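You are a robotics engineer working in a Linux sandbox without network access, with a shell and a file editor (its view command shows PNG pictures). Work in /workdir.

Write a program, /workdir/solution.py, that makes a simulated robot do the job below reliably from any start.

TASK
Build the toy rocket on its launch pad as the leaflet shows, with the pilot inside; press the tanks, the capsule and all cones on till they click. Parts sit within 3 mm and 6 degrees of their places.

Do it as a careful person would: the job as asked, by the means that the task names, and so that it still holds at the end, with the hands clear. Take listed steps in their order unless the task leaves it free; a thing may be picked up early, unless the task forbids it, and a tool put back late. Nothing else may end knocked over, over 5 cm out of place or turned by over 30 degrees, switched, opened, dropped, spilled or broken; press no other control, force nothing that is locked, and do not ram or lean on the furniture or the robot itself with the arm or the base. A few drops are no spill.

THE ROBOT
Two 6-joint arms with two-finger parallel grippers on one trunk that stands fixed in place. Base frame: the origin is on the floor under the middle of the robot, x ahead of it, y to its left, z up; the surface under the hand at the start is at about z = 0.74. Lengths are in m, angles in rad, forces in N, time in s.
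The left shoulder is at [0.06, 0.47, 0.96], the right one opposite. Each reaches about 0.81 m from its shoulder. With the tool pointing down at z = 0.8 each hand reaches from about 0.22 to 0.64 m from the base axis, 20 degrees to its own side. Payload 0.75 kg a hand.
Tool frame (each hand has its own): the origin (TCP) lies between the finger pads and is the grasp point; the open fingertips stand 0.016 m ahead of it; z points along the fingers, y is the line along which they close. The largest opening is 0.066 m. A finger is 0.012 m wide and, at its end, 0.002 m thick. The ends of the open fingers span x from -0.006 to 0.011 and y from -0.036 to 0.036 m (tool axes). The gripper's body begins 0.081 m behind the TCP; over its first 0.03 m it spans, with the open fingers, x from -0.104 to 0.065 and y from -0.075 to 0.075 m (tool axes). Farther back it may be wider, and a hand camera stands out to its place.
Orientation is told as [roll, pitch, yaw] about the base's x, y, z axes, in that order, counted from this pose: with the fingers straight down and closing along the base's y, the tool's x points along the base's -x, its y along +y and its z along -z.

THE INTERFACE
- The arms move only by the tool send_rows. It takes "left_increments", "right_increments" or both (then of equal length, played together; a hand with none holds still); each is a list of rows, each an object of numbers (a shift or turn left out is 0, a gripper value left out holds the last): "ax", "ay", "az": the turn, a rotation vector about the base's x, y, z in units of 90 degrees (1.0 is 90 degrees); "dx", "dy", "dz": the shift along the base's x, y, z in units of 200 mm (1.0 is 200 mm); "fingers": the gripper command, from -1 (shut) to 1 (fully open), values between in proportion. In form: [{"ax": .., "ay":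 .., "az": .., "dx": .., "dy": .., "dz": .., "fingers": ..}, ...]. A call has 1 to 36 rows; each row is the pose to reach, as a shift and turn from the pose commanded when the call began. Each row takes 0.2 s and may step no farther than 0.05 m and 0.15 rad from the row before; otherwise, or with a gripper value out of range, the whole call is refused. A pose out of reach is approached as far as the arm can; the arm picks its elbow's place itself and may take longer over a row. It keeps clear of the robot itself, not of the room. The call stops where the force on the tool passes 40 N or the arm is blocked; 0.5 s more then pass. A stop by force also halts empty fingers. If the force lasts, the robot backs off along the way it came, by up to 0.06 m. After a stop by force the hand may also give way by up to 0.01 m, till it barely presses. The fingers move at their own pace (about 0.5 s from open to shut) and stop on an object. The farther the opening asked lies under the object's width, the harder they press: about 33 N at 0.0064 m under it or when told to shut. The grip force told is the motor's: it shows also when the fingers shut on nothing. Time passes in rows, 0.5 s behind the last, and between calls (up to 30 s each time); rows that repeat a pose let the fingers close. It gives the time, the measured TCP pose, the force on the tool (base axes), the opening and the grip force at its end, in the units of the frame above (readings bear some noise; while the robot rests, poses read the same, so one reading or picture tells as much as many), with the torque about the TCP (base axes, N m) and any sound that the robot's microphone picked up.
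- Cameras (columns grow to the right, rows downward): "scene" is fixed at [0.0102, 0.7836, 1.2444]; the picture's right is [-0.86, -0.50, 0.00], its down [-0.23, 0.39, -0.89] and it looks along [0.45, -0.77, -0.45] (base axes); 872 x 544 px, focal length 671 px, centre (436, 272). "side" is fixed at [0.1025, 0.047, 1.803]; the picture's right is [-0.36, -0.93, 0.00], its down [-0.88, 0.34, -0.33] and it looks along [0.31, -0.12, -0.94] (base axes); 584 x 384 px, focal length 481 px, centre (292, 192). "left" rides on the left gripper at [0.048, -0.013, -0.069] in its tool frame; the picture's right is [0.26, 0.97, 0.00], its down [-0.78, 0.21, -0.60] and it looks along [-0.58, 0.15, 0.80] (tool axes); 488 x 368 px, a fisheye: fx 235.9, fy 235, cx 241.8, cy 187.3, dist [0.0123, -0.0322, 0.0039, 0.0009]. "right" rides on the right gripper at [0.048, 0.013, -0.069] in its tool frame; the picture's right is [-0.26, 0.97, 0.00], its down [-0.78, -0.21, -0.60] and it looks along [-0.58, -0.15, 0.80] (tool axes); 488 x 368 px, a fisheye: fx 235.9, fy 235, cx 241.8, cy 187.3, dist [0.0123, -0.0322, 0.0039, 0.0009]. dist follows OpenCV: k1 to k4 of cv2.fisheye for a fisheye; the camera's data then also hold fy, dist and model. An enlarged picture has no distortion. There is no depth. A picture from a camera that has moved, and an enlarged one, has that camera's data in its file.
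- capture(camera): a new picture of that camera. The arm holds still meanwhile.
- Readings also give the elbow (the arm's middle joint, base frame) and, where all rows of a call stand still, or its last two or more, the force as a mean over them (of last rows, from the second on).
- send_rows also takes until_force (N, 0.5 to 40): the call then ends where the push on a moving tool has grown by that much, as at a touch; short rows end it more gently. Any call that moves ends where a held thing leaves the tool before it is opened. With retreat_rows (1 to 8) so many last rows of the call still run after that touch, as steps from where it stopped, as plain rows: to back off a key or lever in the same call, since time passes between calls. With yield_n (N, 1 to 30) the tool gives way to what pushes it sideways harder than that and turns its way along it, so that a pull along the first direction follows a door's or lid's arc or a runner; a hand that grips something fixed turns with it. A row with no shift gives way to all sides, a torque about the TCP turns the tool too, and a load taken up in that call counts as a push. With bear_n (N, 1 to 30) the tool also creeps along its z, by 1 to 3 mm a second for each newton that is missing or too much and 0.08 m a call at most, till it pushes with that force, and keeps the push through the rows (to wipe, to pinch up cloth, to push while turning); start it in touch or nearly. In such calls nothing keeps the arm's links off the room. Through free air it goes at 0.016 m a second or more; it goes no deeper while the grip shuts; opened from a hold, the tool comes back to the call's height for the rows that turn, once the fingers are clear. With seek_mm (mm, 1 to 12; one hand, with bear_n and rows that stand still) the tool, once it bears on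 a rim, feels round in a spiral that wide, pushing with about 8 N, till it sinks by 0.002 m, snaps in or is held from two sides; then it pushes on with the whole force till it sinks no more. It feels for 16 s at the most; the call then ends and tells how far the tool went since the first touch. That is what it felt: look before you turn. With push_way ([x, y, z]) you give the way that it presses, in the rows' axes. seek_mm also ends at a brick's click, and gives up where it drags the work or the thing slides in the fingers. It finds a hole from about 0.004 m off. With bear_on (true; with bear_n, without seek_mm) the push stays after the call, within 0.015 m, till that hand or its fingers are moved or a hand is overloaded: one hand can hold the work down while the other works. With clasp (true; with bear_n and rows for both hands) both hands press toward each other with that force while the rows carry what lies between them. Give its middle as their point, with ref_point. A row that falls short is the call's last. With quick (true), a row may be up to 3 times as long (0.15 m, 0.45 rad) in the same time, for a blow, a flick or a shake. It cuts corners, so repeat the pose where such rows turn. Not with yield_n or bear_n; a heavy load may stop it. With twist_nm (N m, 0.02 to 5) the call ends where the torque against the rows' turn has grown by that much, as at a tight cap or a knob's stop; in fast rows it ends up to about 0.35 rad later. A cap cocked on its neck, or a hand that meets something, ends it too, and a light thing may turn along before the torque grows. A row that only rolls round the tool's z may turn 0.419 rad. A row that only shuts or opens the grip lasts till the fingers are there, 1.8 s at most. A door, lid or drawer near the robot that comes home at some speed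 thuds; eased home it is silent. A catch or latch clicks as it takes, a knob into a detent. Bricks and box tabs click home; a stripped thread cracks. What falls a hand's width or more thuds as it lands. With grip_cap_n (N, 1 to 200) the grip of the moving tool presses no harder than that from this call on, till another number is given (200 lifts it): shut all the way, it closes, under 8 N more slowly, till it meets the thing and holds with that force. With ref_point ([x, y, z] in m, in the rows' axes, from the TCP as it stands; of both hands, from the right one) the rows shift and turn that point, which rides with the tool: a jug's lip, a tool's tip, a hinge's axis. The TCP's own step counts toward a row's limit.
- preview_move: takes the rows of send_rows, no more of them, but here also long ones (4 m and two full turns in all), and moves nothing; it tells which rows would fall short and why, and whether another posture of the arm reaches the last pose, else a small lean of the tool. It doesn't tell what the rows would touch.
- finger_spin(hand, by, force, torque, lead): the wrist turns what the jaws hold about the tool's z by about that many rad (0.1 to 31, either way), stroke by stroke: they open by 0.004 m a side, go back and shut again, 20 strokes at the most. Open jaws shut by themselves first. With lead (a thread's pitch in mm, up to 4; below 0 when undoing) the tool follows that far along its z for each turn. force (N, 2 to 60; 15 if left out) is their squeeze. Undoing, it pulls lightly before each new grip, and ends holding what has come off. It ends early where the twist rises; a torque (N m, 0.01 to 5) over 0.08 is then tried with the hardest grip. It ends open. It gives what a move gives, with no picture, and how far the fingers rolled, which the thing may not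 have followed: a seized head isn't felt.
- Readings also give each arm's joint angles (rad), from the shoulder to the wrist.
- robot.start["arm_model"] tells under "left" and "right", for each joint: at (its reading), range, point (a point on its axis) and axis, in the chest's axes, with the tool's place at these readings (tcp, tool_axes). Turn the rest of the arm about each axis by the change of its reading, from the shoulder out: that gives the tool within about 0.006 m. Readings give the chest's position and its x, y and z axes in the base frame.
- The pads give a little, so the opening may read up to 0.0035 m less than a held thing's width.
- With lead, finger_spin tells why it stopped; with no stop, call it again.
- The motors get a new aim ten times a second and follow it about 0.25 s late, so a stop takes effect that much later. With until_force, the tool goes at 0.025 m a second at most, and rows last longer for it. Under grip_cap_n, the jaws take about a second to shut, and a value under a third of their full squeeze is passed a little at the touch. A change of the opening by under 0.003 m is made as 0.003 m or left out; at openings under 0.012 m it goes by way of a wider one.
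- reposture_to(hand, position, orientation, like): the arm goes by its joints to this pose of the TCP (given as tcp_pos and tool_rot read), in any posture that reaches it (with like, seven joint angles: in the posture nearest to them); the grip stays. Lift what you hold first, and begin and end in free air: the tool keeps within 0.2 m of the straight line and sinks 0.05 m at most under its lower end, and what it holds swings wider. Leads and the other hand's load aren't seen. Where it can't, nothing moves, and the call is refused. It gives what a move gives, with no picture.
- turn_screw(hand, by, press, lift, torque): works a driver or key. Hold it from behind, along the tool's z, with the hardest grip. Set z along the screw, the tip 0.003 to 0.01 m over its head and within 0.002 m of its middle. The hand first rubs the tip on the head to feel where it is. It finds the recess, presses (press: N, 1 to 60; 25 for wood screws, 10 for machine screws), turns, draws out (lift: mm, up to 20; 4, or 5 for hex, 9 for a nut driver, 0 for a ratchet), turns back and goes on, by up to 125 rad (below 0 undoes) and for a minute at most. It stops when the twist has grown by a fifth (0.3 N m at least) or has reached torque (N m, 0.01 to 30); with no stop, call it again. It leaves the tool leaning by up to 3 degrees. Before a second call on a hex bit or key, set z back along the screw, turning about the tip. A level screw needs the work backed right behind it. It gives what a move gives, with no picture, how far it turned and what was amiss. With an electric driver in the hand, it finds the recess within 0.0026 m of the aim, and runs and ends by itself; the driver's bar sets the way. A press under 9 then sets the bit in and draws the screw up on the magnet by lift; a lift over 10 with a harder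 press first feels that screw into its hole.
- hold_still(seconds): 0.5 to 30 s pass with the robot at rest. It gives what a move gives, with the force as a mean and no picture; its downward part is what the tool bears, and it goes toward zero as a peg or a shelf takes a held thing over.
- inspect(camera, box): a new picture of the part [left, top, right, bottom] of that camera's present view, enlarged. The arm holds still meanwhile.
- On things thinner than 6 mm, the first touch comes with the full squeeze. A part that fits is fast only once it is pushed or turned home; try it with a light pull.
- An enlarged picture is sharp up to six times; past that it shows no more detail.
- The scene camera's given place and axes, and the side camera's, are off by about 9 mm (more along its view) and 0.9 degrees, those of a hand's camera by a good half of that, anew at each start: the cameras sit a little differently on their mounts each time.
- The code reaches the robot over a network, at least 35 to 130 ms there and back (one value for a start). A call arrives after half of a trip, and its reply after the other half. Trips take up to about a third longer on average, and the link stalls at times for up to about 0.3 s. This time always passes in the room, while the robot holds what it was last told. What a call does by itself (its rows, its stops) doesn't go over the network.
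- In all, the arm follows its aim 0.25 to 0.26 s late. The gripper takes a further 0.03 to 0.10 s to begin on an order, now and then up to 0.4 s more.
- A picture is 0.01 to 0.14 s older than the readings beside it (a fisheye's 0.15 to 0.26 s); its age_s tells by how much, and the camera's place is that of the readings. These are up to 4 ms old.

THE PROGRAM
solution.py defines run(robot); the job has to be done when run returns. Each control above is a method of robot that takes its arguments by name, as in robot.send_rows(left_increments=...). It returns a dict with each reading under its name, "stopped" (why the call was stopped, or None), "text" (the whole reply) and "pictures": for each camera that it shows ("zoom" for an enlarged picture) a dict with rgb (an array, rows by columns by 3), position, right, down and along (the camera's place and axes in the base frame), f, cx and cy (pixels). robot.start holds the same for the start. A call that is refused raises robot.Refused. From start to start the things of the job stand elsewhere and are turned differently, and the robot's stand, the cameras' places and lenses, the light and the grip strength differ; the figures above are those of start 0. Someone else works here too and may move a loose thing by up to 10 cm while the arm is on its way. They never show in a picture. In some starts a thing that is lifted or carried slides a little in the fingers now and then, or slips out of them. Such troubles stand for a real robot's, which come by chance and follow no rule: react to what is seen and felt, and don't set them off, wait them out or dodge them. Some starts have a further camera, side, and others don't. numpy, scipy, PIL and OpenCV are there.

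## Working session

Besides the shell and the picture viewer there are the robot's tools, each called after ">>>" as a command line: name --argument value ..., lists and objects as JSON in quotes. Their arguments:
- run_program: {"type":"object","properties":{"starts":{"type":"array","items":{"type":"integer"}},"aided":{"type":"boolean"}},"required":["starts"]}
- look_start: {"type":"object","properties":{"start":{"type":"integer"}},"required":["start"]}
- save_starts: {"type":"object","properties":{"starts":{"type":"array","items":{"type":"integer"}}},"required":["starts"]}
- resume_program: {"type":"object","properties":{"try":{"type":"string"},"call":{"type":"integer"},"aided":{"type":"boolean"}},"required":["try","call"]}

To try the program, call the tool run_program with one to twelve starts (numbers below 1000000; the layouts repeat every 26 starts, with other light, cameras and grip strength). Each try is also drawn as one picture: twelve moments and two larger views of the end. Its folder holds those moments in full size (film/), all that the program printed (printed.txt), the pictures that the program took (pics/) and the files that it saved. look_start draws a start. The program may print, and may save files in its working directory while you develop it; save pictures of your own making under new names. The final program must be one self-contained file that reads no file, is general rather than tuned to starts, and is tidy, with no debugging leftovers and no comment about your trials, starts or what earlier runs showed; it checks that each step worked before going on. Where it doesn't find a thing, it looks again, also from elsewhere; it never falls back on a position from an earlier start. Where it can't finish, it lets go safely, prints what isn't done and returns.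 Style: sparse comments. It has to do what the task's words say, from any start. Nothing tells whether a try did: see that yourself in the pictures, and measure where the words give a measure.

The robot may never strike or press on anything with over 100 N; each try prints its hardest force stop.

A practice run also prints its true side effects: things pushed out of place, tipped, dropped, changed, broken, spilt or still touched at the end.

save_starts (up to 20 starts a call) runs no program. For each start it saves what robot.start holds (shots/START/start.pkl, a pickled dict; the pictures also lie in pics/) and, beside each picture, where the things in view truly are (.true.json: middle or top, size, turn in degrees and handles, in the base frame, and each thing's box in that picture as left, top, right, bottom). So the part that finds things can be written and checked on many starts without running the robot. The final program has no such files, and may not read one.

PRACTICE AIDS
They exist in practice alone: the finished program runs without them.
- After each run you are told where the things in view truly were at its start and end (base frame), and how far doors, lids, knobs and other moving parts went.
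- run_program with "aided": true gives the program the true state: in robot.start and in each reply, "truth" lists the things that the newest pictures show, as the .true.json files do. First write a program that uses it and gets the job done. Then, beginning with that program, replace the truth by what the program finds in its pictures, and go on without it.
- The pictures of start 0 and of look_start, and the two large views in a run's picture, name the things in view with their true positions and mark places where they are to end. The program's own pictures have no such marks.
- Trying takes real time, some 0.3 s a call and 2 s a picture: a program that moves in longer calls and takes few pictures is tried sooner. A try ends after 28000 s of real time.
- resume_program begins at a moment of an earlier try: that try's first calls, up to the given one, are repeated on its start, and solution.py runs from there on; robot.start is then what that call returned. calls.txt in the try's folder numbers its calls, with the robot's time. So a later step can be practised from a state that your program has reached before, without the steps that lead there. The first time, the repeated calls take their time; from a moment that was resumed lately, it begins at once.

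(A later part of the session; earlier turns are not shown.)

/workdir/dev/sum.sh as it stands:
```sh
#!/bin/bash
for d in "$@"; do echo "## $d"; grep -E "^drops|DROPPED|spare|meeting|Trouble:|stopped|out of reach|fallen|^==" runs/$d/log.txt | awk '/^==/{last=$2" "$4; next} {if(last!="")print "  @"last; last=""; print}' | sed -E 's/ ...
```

```bash
cd /workdir; for s in 1 13 19 2 8; do echo "## $s"; grep -E "^drops|DROPPED|Trouble:|^==" runs/034_start$s/log.txt | awk '/^==/{last=$2; next} {if(last!="")print "  @"last; last=""; print}' | cut -c1-110 | uniq -c | tail -9; done; ls -d runs/036*; for d in runs/036*; do echo $d $(head -1 $d/printed.txt | cut -c1-100); done; diff <(sed -n 1,2000p dev/src_034/h_job.py) src/h_job.py | grep -c '^[<>]'
```

```text
## 1
      1   @pad
      1 DROPPED ['bell', 'here', 0.5] [0.6556 0.4182 0.7455] [0.6514 0.421  0.8081]
      1 Trouble: dropped on purpose.
      1   @yoke
      1 DROPPED ['cone', 'flat', 0.5] [ 0.5799 -0.1545  0.7446] [ 0.3801 -0.2621  0.8281]
      1 Trouble: dropped on purpose.
      1   @cone
      6 Trouble: the fingers did not close on the cone.
      1 vis.Trouble: the fingers did not close on the cone
## 13
      1 Trouble: dropped on purpose.
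      1   @yoke
      1 DROPPED ['cone', 'flat', 0.5] [ 0.3767 -0.3972  0.7464] [ 0.4345 -0.4409  0.8253]
      1 Trouble: dropped on purpose.
      1 Trouble: the cone lies otherwise than it seemed.
      1   @cone
      1 Trouble: the cone is not where it was.
      5 Trouble: no cone is in sight.
      1 vis.Trouble: no cone is in sight
## 19
      1 Trouble: dropped on purpose.
      1   @yoke
      1 DROPPED ['cone', 'flat', 0.5] [ 0.355  -0.3     0.7408] [ 0.5061 -0.2693  0.8199]
      1 Trouble: dropped on purpose.
      1   @capsule
      1 DROPPED ['pilot', 'flat', 0.6] [0.5543 0.1689 0.7442] [0.3891 0.4216 0.826 ]
      1 Trouble: dropped on purpose.
      5 Trouble: the pilot is not where it was.
      1 vis.Trouble: the pilot is not where it was
## 2
      1 drops [['bell', 'flat', 0.2], ['pilot', 'flat', 0.6]]
      1   @pad
      1 DROPPED ['bell', 'flat', 0.2] [0.4324 0.4116 0.7451] [0.3687 0.2658 0.8367]
      1 Trouble: dropped on purpose.
      5 Trouble: the bell is not where it was.
      1 vis.Trouble: the bell is not where it was
## 8
      1   @pad
      1 DROPPED ['bell', 'here', 0.5] [0.471  0.4522 0.7458] [0.4768 0.4543 0.834 ]
      1 Trouble: dropped on purpose.
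      1   @tail
      1 DROPPED ['fin', 'flat', 0.4] [ 0.5156 -0.161   0.7447] [ 0.3598 -0.1796  0.8214]
      1 Trouble: dropped on purpose.
      1   @fin
      6 Trouble: no fin is in sight.
      1 vis.Trouble: no fin is in sight
runs/036_start11
runs/036_start110
runs/036_start19
runs/036_start22
runs/036_start25
runs/036_start5
runs/036_start6
runs/036_start9
runs/036_start11 ALL DONE
runs/036_start110 41, in sight
runs/036_start19 ALL DONE
runs/036_start22 ALL DONE
runs/036_start25 ALL DONE
runs/036_start5 ALL DONE
runs/036_start6 41, in sight
runs/036_start9 ALL DONE
73
```

```bash
cd /workdir; for r in 027 028 029 030 031 032 033 035 037; do for d in runs/${r}_start*; do f=$d/printed.txt; [ -f $d/log.txt ] && f=$d/log.txt; t=$(grep -E "^Trouble" $f | grep -v "on purpose" | cut -c10-75 | uniq -c | tr -s ' ' | tr '\n' '|'); [ -n "$t" ] && echo "$(basename $d): $t $(tail -1 $d/printed.txt | cut -c1-30)"; done; echo "-- $r: $(ls -d runs/${r}_start* | wc -l)"; done 2>/dev/null | cut -c1-330
```

```text
027_start0:  6 the fin does not go in.| 
027_start10:  1 the pad is not where it was.| 17 built; 1 troubles; ALL DONE
027_start12:  1 the fin does not go in.| 17 built; 1 troubles; ALL DONE
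027_start9:  6 the fin does not go in.| 
-- 027: 10
028_start13:  2 the fingers did not close on the cone.| 1 the right arm does not get there.| 17 built; 3 troubles; ALL DONE
028_start14:  1 the cone is not where it was.| 17 built; 1 troubles; ALL DONE
028_start15:  1 the adapter is not where it was.| 17 built; 1 troubles; ALL DONE
028_start17:  1 the right arm stopped in row 5 (right hand): the held thing left t| 5 the fin and the rocket do not show as they should.| 
028_start20:  1 the oxygen is not where it was.| 17 built; 1 troubles; ALL DONE
028_start22:  1 the pilot does not go in.| 17 built; 1 troubles; ALL DONE
-- 028: 10
029_start17:  1 the right arm stopped in row 5 (right hand): the held thing left t| 5 the fin is not where it was.| 
029_start23:  1 the right arm stopped in row 7 (right hand): the arm was blocked (| 2 the yoke does not go in.| 1 the yoke is not on the rocket.| 3 no yoke is in sight.| 
029_start25:  2 the fingers did not close on the fin.| 1 the fin is not where it was.| 1 the yoke does not go in.| 1 the yoke is not on the rocket.| 4 no yoke is in sight.| 
029_start27:  6 the fingers did not close on the pad.| 
029_start32:  1 the bell is not where it was.| 17 built; 1 troubles; ALL DONE
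-- 029: 10
030_start23:  6 the booster and the rocket do not show as they should.| 
030_start25:  6 the booster and the rocket do not show as they should.| 
030_start40:  1 the pad is not where it was.| 1 the right arm stopped in row 5 (right hand): the force on the tool| 1 the right arm stopped in row 6 (right hand): the force on the tool| 1 the booster is not where it was.| 17 built; 4 troubles; ALL DONE
030_start44:  1 the right arm stopped in row 5 (right hand): the held thing left t| 5 no fin is in sight.| 
030_start51:  6 the booster and the rocket do not show as they should.| 
-- 030: 10
031_start100:  1 the bell is not where it was.| The rocket is built.
031_start103:  1 the pad is not where it was.| The rocket is built.
031_start106:  1 the cone is not where it was.| The rocket is built.
031_start23:  1 the nose is not where it was.| The rocket is built.
-- 031: 10
032_start2:  2 the right arm stopped in row 1 (right hand): the force on the tool| 4 the right arm stopped in row 7 (right hand): the force on the tool| 
032_start7:  1 the pad is not where it was.| 6 built; 3 troubles; ALL DONE
-- 032: 6
033_start1:  1 the left arm stopped in row 8 (left hand): the force on the tool p| 2 no booster is in sight.| 1 the booster is not where it was.| 1 no booster is in sight.| 2 the booster is not where it was.| 
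033_start13:  1 the left arm stopped in row 5 (left hand): the held thing left the| 1 the right arm does not get there.| 17 built; 4 troubles; ALL DONE
033_start15:  1 the bell is not where it was.| 1 the right arm does not get there.| 6 the cone is not where it was.| 
033_start19:  6 the right arm does not get there.| 
033_start2:  3 the cone is not where it was.| 5 the pilot is not where it was.| 
033_start21:  4 the fingers did not close on the fin.| 1 the left arm stopped in row 8 (left hand): the force on the tool p| 6 no booster is in sight.| 
033_start4:  5 the cone is not where it was.| 
033_start6:  4 the booster is not where it was.| 1 no booster is in sight.| 1 the booster is not where it was.| 
033_start8:  1 the oxygen is not where it was.| 5 the left arm does not get there.| 
033_start9:  6 the right arm does not get there.| 
-- 033: 10
035_start108:  1 the fingers did not close on the fin.| The rocket is built.
035_start109:  1 the pad is not where it was.| The rocket is built.
035_start110:  1 the oxygen is not where it was.| The rocket is built.
-- 035: 10
037_start120:  1 the oxygen is not where it was.| The rocket is built.
037_start121:  1 the right arm stopped in row 5 (right hand): the held thing left t| 1 the right arm stopped in row 5 (right hand): the force on the tool| 1 the right arm stopped in row 6 (right hand): the force on the tool| 1 the right arm stopped in row 5 (right hand): the force on the tool| 1 the right arm stopped in row 6 (r
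037_start124:  1 the adapter and the rocket do not show as they should.| The rocket is built.
-- 037: 12
```

```bash
cd /workdir; cat src/f_search.py; sed -n 95,227p src/d_vision.py
```

```text
# ---------------------------------------------------------------- finding things

def corners(shape, T):
    return apply(T, shape.corners)


def resting(shape, R):
    """The pose of a body that is turned by R and rests on the level 0, with its middle over the origin."""
    return pose(R, -np.r_[(R @ shape.middle)[:2], (shape.corners @ R[2]).min()])


def balance(view):
    """The gain that makes the grey table in this view neutral and of a usual brightness."""
    rgb = view.rgb[:view.size[1] // 2].reshape(-1, 3) + 1
    tone = rgb.mean(1)
    rgb = rgb[(tone > 0.6 * np.percentile(tone, 80)) & (np.ptp(rgb, axis=1) < 0.3 * tone) & (tone < 245)]
    return 140 / np.median(rgb, 0) if len(rgb) > 500 else 1.0


def on_plane(view, uv, z):
    """Where the rays of these pixels meet the level z."""
    rays = view.rays(np.atleast_2d(uv)) @ view.pose[:3, :3].T
    return view.pose[:3, 3] + rays * ((z - view.pose[2, 3]) / np.minimum(rays[:, 2], -0.05))[:, None]


def fit(view, shape, T, stiffness, others=(), reaches=(16, 8, 4, 3), start=None):
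    """A body believed at T, fitted to one view; all poses are in the base frame."""
    return Fit(shape, T if start is None else start, [(view, view.C, [view.hand, *others])], T, stiffness, reaches)


def bettered(view, shape, T, found, shifts, stiffness, others):
    """The best of the fits that start at these shifts from T, if it is clearly better than the one found."""
    best = max((fit(view, shape, shifted(T, d), stiffness, others, (12, 6, 3)) for d in shifts), key=lambda f: f.score)
    return best if best.score > found.score + 0.015 else found


def locate(view, shape, T, reach, stiffness, others=(), tries=2):
    """Like fit, for a body that may lie as much as reach (m) off T."""
    seen = view.C @ T
    hidden = [(s, view.C @ P) for s, P in (view.hand, *others)]
    turns = best_shifts(view, shape, seen, hidden, reach / norm(seen[:3, 3]), tries)
    starts = [view.pose @ pose(R) @ seen for R in turns]
    fits = [fit(view, shape, pose(T[:3, :3], S[:3, 3]), stiffness, others, start=S) for S in starts]
    best = max(fits or [fit(view, shape, T, stiffness, others)], key=lambda f: f.score)
    if tries > 1:
        ray = unit(apply(best.T, shape.middle) - view.pose[:3, 3])
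        best = bettered(view, shape, best.T, best, np.outer([-1, 1], min(reach, 0.005) * ray), stiffness, others)
    return best


def tumbled(sights, shape, T, first=(7,)):
    """The fit of a body that lies on the table about where T has it, turned in any way."""
    spot = np.r_[apply(T, shape.middle)[:2], TABLE + 0.004]
    poses = [shifted(resting(shape, R), spot) for R in Rotation.random(600, 0).as_matrix()]
    for reaches, count in ((first, 50), (first[1:] + (6, 4, 3), 1)):
        fits = [Fit(shape, S, sights, S, spread(S, 0.008, 0.25, 0.25), reaches) for S in poses]
        fits.sort(key=lambda f: 10 * max(abs(corners(shape, f.T)[:, 2].min() - spot[2]), 0.005) - f.score)
        poses = [f.T for f in fits[:count]]
    return fits[0]


def spot_pad(view):
    """Where the largest yellow patch of a whole picture lies, if it has the pad's size."""
    yellow = cv2.morphologyEx((view.tint(YELLOW) > 0.5).astype(np.uint8), cv2.MORPH_OPEN, np.ones((3, 3)))
    _, labels, stats, _ = cv2.connectedComponentsWithStats(yellow)
    for label in 1 + np.argsort(-stats[1:, cv2.CC_STAT_AREA])[:3]:
        v, u = np.nonzero(labels == label)
        (x, y), r = cv2.minEnclosingCircle(on_plane(view, np.c_[u, v], TABLE + 0.016)[:, :2].astype(np.float32))
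        if 0.055 < r < 0.13 and len(u) > 300:
            return upright([x, y, TABLE])
    return None


def turned_pad(view, T):
    """The bare pad near T, however it is turned: one fit for each way that its pegs may lie."""
    pad = SHAPES["pad"]
    guesses = [T @ spun(k * 15 * DEG) for k in range(4)]
    T = max((locate(view, pad, S, 0.025, spread(S, 0.02, 0.04, 0.15), (), 1) for S in guesses), key=lambda f: f.score).T
    return [fit(view, pad, T @ spun(k * 60 * DEG), spread(T, 0.01, 0.04, 0.05)) for k in range(3)]


def find_fingers(arm, views):
    """Finds the open fingertips in the camera's frame. Only they stay dark in all the views."""
    view = View({**views[0].picture, "rgb": np.max([v.picture["rgb"] for v in views], 0)}, arm.gain)
    shape, T = fingers(views[0].width), inv(arm.mount)
    sight, fits = unit(apply(T, FINGERTIP)), []
    for depth in np.arange(-15, 16, 5) * MM:
        S = shifted(T, depth * sight)
        for R in best_shifts(view, shape, S, [], 0.2):
            start = shifted(S, (R - np.eye(3)) @ apply(S, FINGERTIP))
            fits.append(Fit(shape, start, [(view, np.eye(4), [])], T, spread(T, 0.008, 0.007, 0.007), (16, 8, 4, 3)))

    def both(f):
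        return min(f.share((f.points[:, 2] > -0.02) & (side * f.points[:, 1] > 0) & f.strong) for side in (-1, 1))

    best = max(fits, key=both)
    if both(best) < 0.4:
        raise Trouble(f"the {arm.side} camera does not show its fingers")
    arm.seen_tip = apply(best.T, FINGERTIP)
    arm.flaws[6:9] -= arm.tip_offset(arm.flaws)


def covered(view, bodies):
    """The pixels that these (shape, pose) bodies may cover."""
    v, u = np.mgrid[2:view.size[1]:4, 2:view.size[0]:4]
    depth = cast([(shape, view.C @ T) for shape, T in bodies], view.rays(np.c_[u.ravel(), v.ravel()]))[0]
    mask = cv2.dilate(np.isfinite(depth).astype(np.uint8).reshape(u.shape), np.ones((3, 3)))
    return cv2.resize(mask, tuple(view.size), interpolation=cv2.INTER_NEAREST) > 0


class Survey:
    """Whole pictures taken from several sides, read on a grid that lies over the table."""

    LOW, STEP, CELL, SIZE = np.array([0.0, -0.765]), 0.003, 15, (315, 510)

    def __init__(self, views):
        self.views, self.sights = views, [(view, view.C, [view.hand]) for view in views]
        v, u = np.mgrid[:views[0].size[1], :views[0].size[0]]
        self.clear = [view.inside(np.dstack([u, v]), 3) & ~covered(view, [view.hand]) for view in views]

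    @classmethod
    def point(cls, i, j, z):
        return np.stack(np.broadcast_arrays(cls.LOW[0] + cls.STEP * i, cls.LOW[1] + cls.STEP * j, z), -1)

    @classmethod
    def grid(cls, z):
        return cls.point(*np.indices(cls.SIZE), z)

    @classmethod
    def index(cls, P):
        ij = np.round((np.asarray(P)[..., :2] - cls.LOW) / cls.STEP).astype(int)
        return tuple(np.moveaxis(np.clip(ij, 0, np.array(cls.SIZE) - 1), -1, 0))

    def pixels(self, k, uv):
        u, v = np.moveaxis(np.clip(np.round(uv), 0, self.views[k].size - 1).astype(int), -1, 0)
        return v, u

    def tinted(self, colour, z, slack=1):
        """For each grid point at height z, the share of the views seeing it that show this colour there."""
        P, shown, seen = self.grid(z).reshape(-1, 3), 0.0, 0.0
        for k, view in enumerate(self.views):
            X = apply(view.C, P)
            at = self.pixels(k, view.project(X))
            clear = self.clear[k][at] & (np.linalg.norm(X, axis=1) < 0.55)
            tint = cv2.dilate(view.tint(colour) * self.clear[k], np.ones((slack, slack)))
            shown, seen = shown + tint[at] * clear, seen + clear
        return (shown / np.maximum(seen, 1.5)).reshape(self.SIZE)

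    def match(self, k, shape, T, shifts):
        """How well the outline at T, moved by each shift, meets edges of its colours in view k; how much is seen."""
        view = self.views[k]
        line = Outline(view, shape, view.C @ T, (), 4.0)
        i = np.flatnonzero(line.strong)
        if len(i) < 10:
            return 0.0, 0.0
        i = i[np.linspace(0, len(i) - 1, min(len(i), 48)).astype(int)]
        uv = view.project(apply(view.C, (apply(T, line.points[i]) + shifts[:, None]).reshape(-1, 3)))
        a, b = (self.pixels(k, uv.reshape(len(shifts), -1, 2) + s * line.normal[i]) for s in (-2.0, 2.0))
        contrast = np.linalg.norm(view.rgb[a] - view.rgb[b], axis=2) / ((view.rgb[a] + view.rgb[b]).mean(2) / 2 + 40)
        fits = view.colours[(*a, line.sides[0, i])] / 255 ** 2 * view.colours[(*b, line.sides[1, i])]
        clear = self.clear[k][a] & self.clear[k][b]
        return (contrast / (contrast + 0.2) * fits * clear).mean(1), clear.mean(1)

    def find(self, shape, colour, stances, region, count):
        """The likeliest poses at so many spots within a region of the grid. Stances are poses about the origin."""
        n, found = self.CELL, []

        def cells(grid):
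            return grid.reshape(-1, n, self.SIZE[1] // n, n).max((1, 3))

        height = apply(stances[0], shape.middle)[2]
        likely = cells(cv2.dilate(self.tinted(colour, TABLE + height, 7), np.ones((7, 7))) * region) > 0.5
        shifts = self.point(*np.mgrid[:n, :n], 0.0).reshape(-1, 3) - self.point(n // 2, n // 2, 0.0)
        for stance in stances:
            score, seen = np.zeros((2, len(self.views), *self.SIZE), np.float32)
            for i, j in np.argwhere(likely) * n:
                T = shifted(stance, self.point(i + n // 2, j + n // 2, TABLE + 0.004))
                for k in range(len(self.views)):
                    for grid, value in zip((score, seen), self.match(k, shape, T, shifts)):
                        grid[k, i:i + n, j:j + n] = np.resize(value, (n, n))
            score, seen = (sum(cv2.dilate(g, np.ones((3, 3))) + g for g in grids) for grids in (score, seen))
            total = score / (seen + 1) * region
            likely &= cells(total) >= np.sort(cells(total), None)[-6 * count]
            for _ in range(count):
                i, j = np.unravel_index(total.argmax(), total.shape)
                found.append((float(total[i, j]), shifted(stance, self.point(i, j, TABLE + 0.005))))
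                total[max(i - 6, 0):i + 7, max(j - 6, 0):j + 7] = 0
        poses = []
        for score, T in sorted(found, key=lambda f: -f[0]):
            if score > 0.15 and all(norm(apply(T, shape.middle) - apply(S, shape.middle)) > 0.021 for S in poses):
                poses.append(T)
        return poses[:count]


def find_notch(grey, region):
    """The corner of the cut-out at the table's far left, in which a higher bench stands."""
    template = np.zeros((81, 81), np.float32)
    template[34:, 34:], template[40:, 40:], template[46:, 46:] = 1, -1, 0
    score = cv2.filter2D(np.float32(grey - 0.5), -1, template / np.abs(template).sum()) * region
    if score.max() < 0.15:
        raise Trouble("the table's far left corner does not show")
    return Survey.point(*np.unravel_index(score.argmax(), score.shape), 0.0)[:2] - Survey.STEP / 2
        X = apply(T, P)
        uv = view.project(X)
        tangent = view.project(X + 1e-5 * D @ T[:3, :3].T) - uv
        i = np.flatnonzero(view.inside(uv, 4) & (X[:, 2] > 0.005)
                           & (np.linalg.norm(tangent, axis=1) > 0.25e-5 * self.scale))
        normal = unit(tangent[i])[:, ::-1] * [1, -1]
        rays = view.rays(np.vstack([uv[i] + s * normal for s in (-0.3, 0.3, -2.5, 2.5)]))
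        depth, colour = (a.reshape(4, -1) for a in cast([(shape, T), *others], rays))
        behind = depth[:2] - np.linalg.norm(X[i], axis=1)
        slack = 0.25 * MM + 1.2 / self.scale
        seen = behind.max(0) > -slack
        seen &= ~((colour[2:] == FINGER).any(0) & (colour[2:] == BLACK).any(0))
        self.points, self.uv, self.normal, self.sides = P[i[seen]], uv[i[seen]], normal[seen], colour[2:, seen]
        self.strong = self.sides[0] != self.sides[1]
        self.weight = np.where(self.strong, 1.0, 0.4)
        alike = (self.normal @ self.normal.T) ** 2 @ self.weight / max(self.weight.sum(), 1)
        self.weight *= np.clip(0.5 / (alike + 1e-6), 1, 4)

    def scan(self, reach):
        """For each point and each whole offset along its normal: edge strength and likeness."""
        view = self.view
        s = np.arange(-reach - 3, reach + 4)
        uv = self.uv[:, None] + s[None, :, None] * self.normal[:, None]
        across = 1.5 * (self.normal[:, ::-1] * [1, -1])[:, None]
        rgb = (view.sample(uv - across) + view.sample(uv) + view.sample(uv + across)) / 3
        slope = np.linalg.norm(rgb[:, 2:] - rgb[:, :-2], axis=2)
        contrast = (slope / (rgb[:, 1:-1].mean(2) + 40))[:, 2:-2]
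        a, b = self.sides[..., None]
        fits = view.agrees(uv[:, :-6], a, b) * view.agrees(uv[:, 6:], b, a)
        likeness = contrast ** 2 / (contrast ** 2 + 0.12 ** 2) * (0.1 + 0.9 * fits) * view.inside(uv[:, 3:-3], 1)
        return slope[:, 1:-1], likeness

    def candidates(self, reach):
        """The sub-pixel offsets of the edges near each point, with their likeness."""
        slope, likeness = self.scan(reach)
        a, b, c = slope[:, :-2], slope[:, 1:-1], slope[:, 2:]
        peak = (b > a) & (b >= c)
        offset = np.arange(-reach, reach + 1) + np.where(peak, 0.5 * (a - c) / np.minimum(a - 2 * b + c, -1e-6), 0)
        return offset, likeness * peak * (b / (b.max(1, keepdims=True) + 1e-6)) ** 0.3

    def offsets(self, T):
        """How far the points have moved along their normals at pose T, and the rates of that."""
        X = apply(T, self.points)
        uv = self.view.project(X)
        rate = np.stack([((self.view.project(X + 1e-6 * e) - uv) * self.normal).sum(1) for e in np.eye(3)], 1) * 1e6
        return ((uv - self.uv) * self.normal).sum(1), np.c_[rate, np.cross(X - T[:3, 3], rate)]


def blend(offset, likeness, moved, sigma):
    """The likely edge offset from each point and how much to trust it."""
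    d = offset - moved[:, None]
    w = likeness * np.exp(-0.5 * (d / sigma) ** 2)
    total = w.sum(1)
    return (w * d).sum(1) / (total + 1e-9), total / (total + 0.15)


def spread(T, shift, tilt, spin):
    """The stiffness of a belief in pose T: its uncertainty in place, across its axis and about it."""
    K = np.zeros((6, 6))
    K[:3, :3] = np.eye(3) / shift ** 2
    K[3:, 3:] = np.eye(3) / tilt ** 2 + np.outer(T[:3, 2], T[:3, 2]) * (spin ** -2 - tilt ** -2)
    return K


class Fit:
    """A body's pose refined against its edges in views (view, frame to camera, other bodies)."""

    def __init__(self, shape, T, views, belief, stiffness, reaches=(16, 8, 4, 3)):
        self.info = stiffness
        for reach in reaches:
            sets = []
            for view, C, others in views:
                line = Outline(view, shape, C @ T, [(s, C @ P) for s, P in others], 7.0 if reach > 4 else 5.0)
                if len(line.points) >= 5:
                    sets.append((line, C, *line.candidates(reach)))
            for sigma in np.geomspace(reach * 0.5, max(0.7, reach * 0.15), 5):
                H, g = stiffness.copy(), stiffness @ gap(belief, T)
                for line, C, offset, likeness in sets:
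                    moved, J = line.offsets(C @ T)
                    J = np.c_[J[:, :3] @ C[:3, :3], J[:, 3:] @ C[:3, :3]]
                    error, trust = blend(offset, likeness, moved, sigma)
                    w = trust * line.weight / (1.5 * sigma) ** 2
                    H += J.T @ (J * w[:, None])
                    g += J.T @ (w * error)
                T = nudged(T, np.linalg.solve(H, g))
                self.info = H
        self.T = T
        self.points = np.vstack([np.zeros((0, 3))] + [s[0].points for s in sets])
        self.weight = np.concatenate([[]] + [s[0].weight for s in sets])
        self.strong = np.concatenate([[]] + [s[0].strong for s in sets]) > 0
        self.trust = np.concatenate([[]] + [blend(offset, likeness, line.offsets(C @ T)[0], 1.0)[1]
                                            for line, C, offset, likeness in sets])
        self.count, self.score = self.weight.sum(), self.share(self.weight > 0)

    def share(self, chosen):
        """How well the chosen edge points are borne out by the pictures."""
        return float(self.weight[chosen] @ self.trust[chosen] / max(self.weight[chosen].sum(), 10))


def best_shifts(view, shape, T, others, reach, count=1):
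    """The turns of the line of sight, within reach (rad), at which a body best fits the picture."""
    line = Outline(view, shape, T, others)
    if line.strong.sum() < 8:
        return []
    middle = apply(T, shape.middle)
    pixels = reach * norm(middle) * line.scale
    size = shape.radius * line.scale
    cell = max(1.0, min(size / 25, 6.0), pixels / 45)
    small = cv2.resize(view.rgb, None, fx=1 / cell, fy=1 / cell, interpolation=cv2.INTER_AREA)
    tints = np.dstack([cv2.resize(view.tint(k), small.shape[1::-1], interpolation=cv2.INTER_AREA)
                       for k in range(view.colours.shape[2])])
    n = int(np.ceil(pixels / cell))
    m = n + 5
    small = np.pad(small, ((m, m), (m, m), (0, 0)), "edge")
    tints = np.pad(tints, ((m, m), (m, m), (0, 0)), constant_values=0.5)
    total = np.zeros((2 * n + 1, 2 * n + 1), np.float32)
    chosen = np.flatnonzero(line.strong)
    for i in chosen[::len(chosen) // 150 + 1]:
        ends = np.round((line.uv[i] + 0.5) / cell - 0.5 + np.outer([-1.6, 1.6], line.normal[i])).astype(int) + m
        a, b = (np.s_[v - n:v + n + 1, u - n:u + n + 1] for u, v in ends)
        contrast = np.linalg.norm(small[a] - small[b], axis=2) / ((small[a] + small[b]).mean(2) / 2 + 40)
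        fits = tints[a][..., line.sides[0, i]] * tints[b][..., line.sides[1, i]]
        total += line.weight[i] * contrast / (contrast + 0.25) * (0.1 + 0.9 * fits)
    y, x = np.mgrid[-n:n + 1, -n:n + 1]
    total = cv2.GaussianBlur(total, (0, 0), 0.8) * (1 - 0.15 * (x * x + y * y) / n ** 2)
    found = []
    for _ in range(count):
        v, u = np.unravel_index(total.argmax(), total.shape)
        uv = view.project(middle[None]) + cell * np.array([u - n, v - n])
        found.append(swing(unit(middle), view.rays(uv)[0]))
        total[np.hypot(x + n - u, y + n - v) < max(3, 0.2 * size / cell)] = 0
    return found
```

```bash
cd /workdir; cat > dev/drop.json <<'E'
{"seed":11,"steps":17,"drops":[["bell","here",0.2],["tail","here",0.15],["fuel","here",0.15],["booster","here",0.2],["yoke","here",0.2],["cone","here",0.35],["oxygen","here",0.2],["adapter","here",0.2],["capsule","here",0.2],["pilot","here",0.35],["nose","here",0.25]]}
E
cp dev/main_drop.py solution.py
```

```text
(no output)
```

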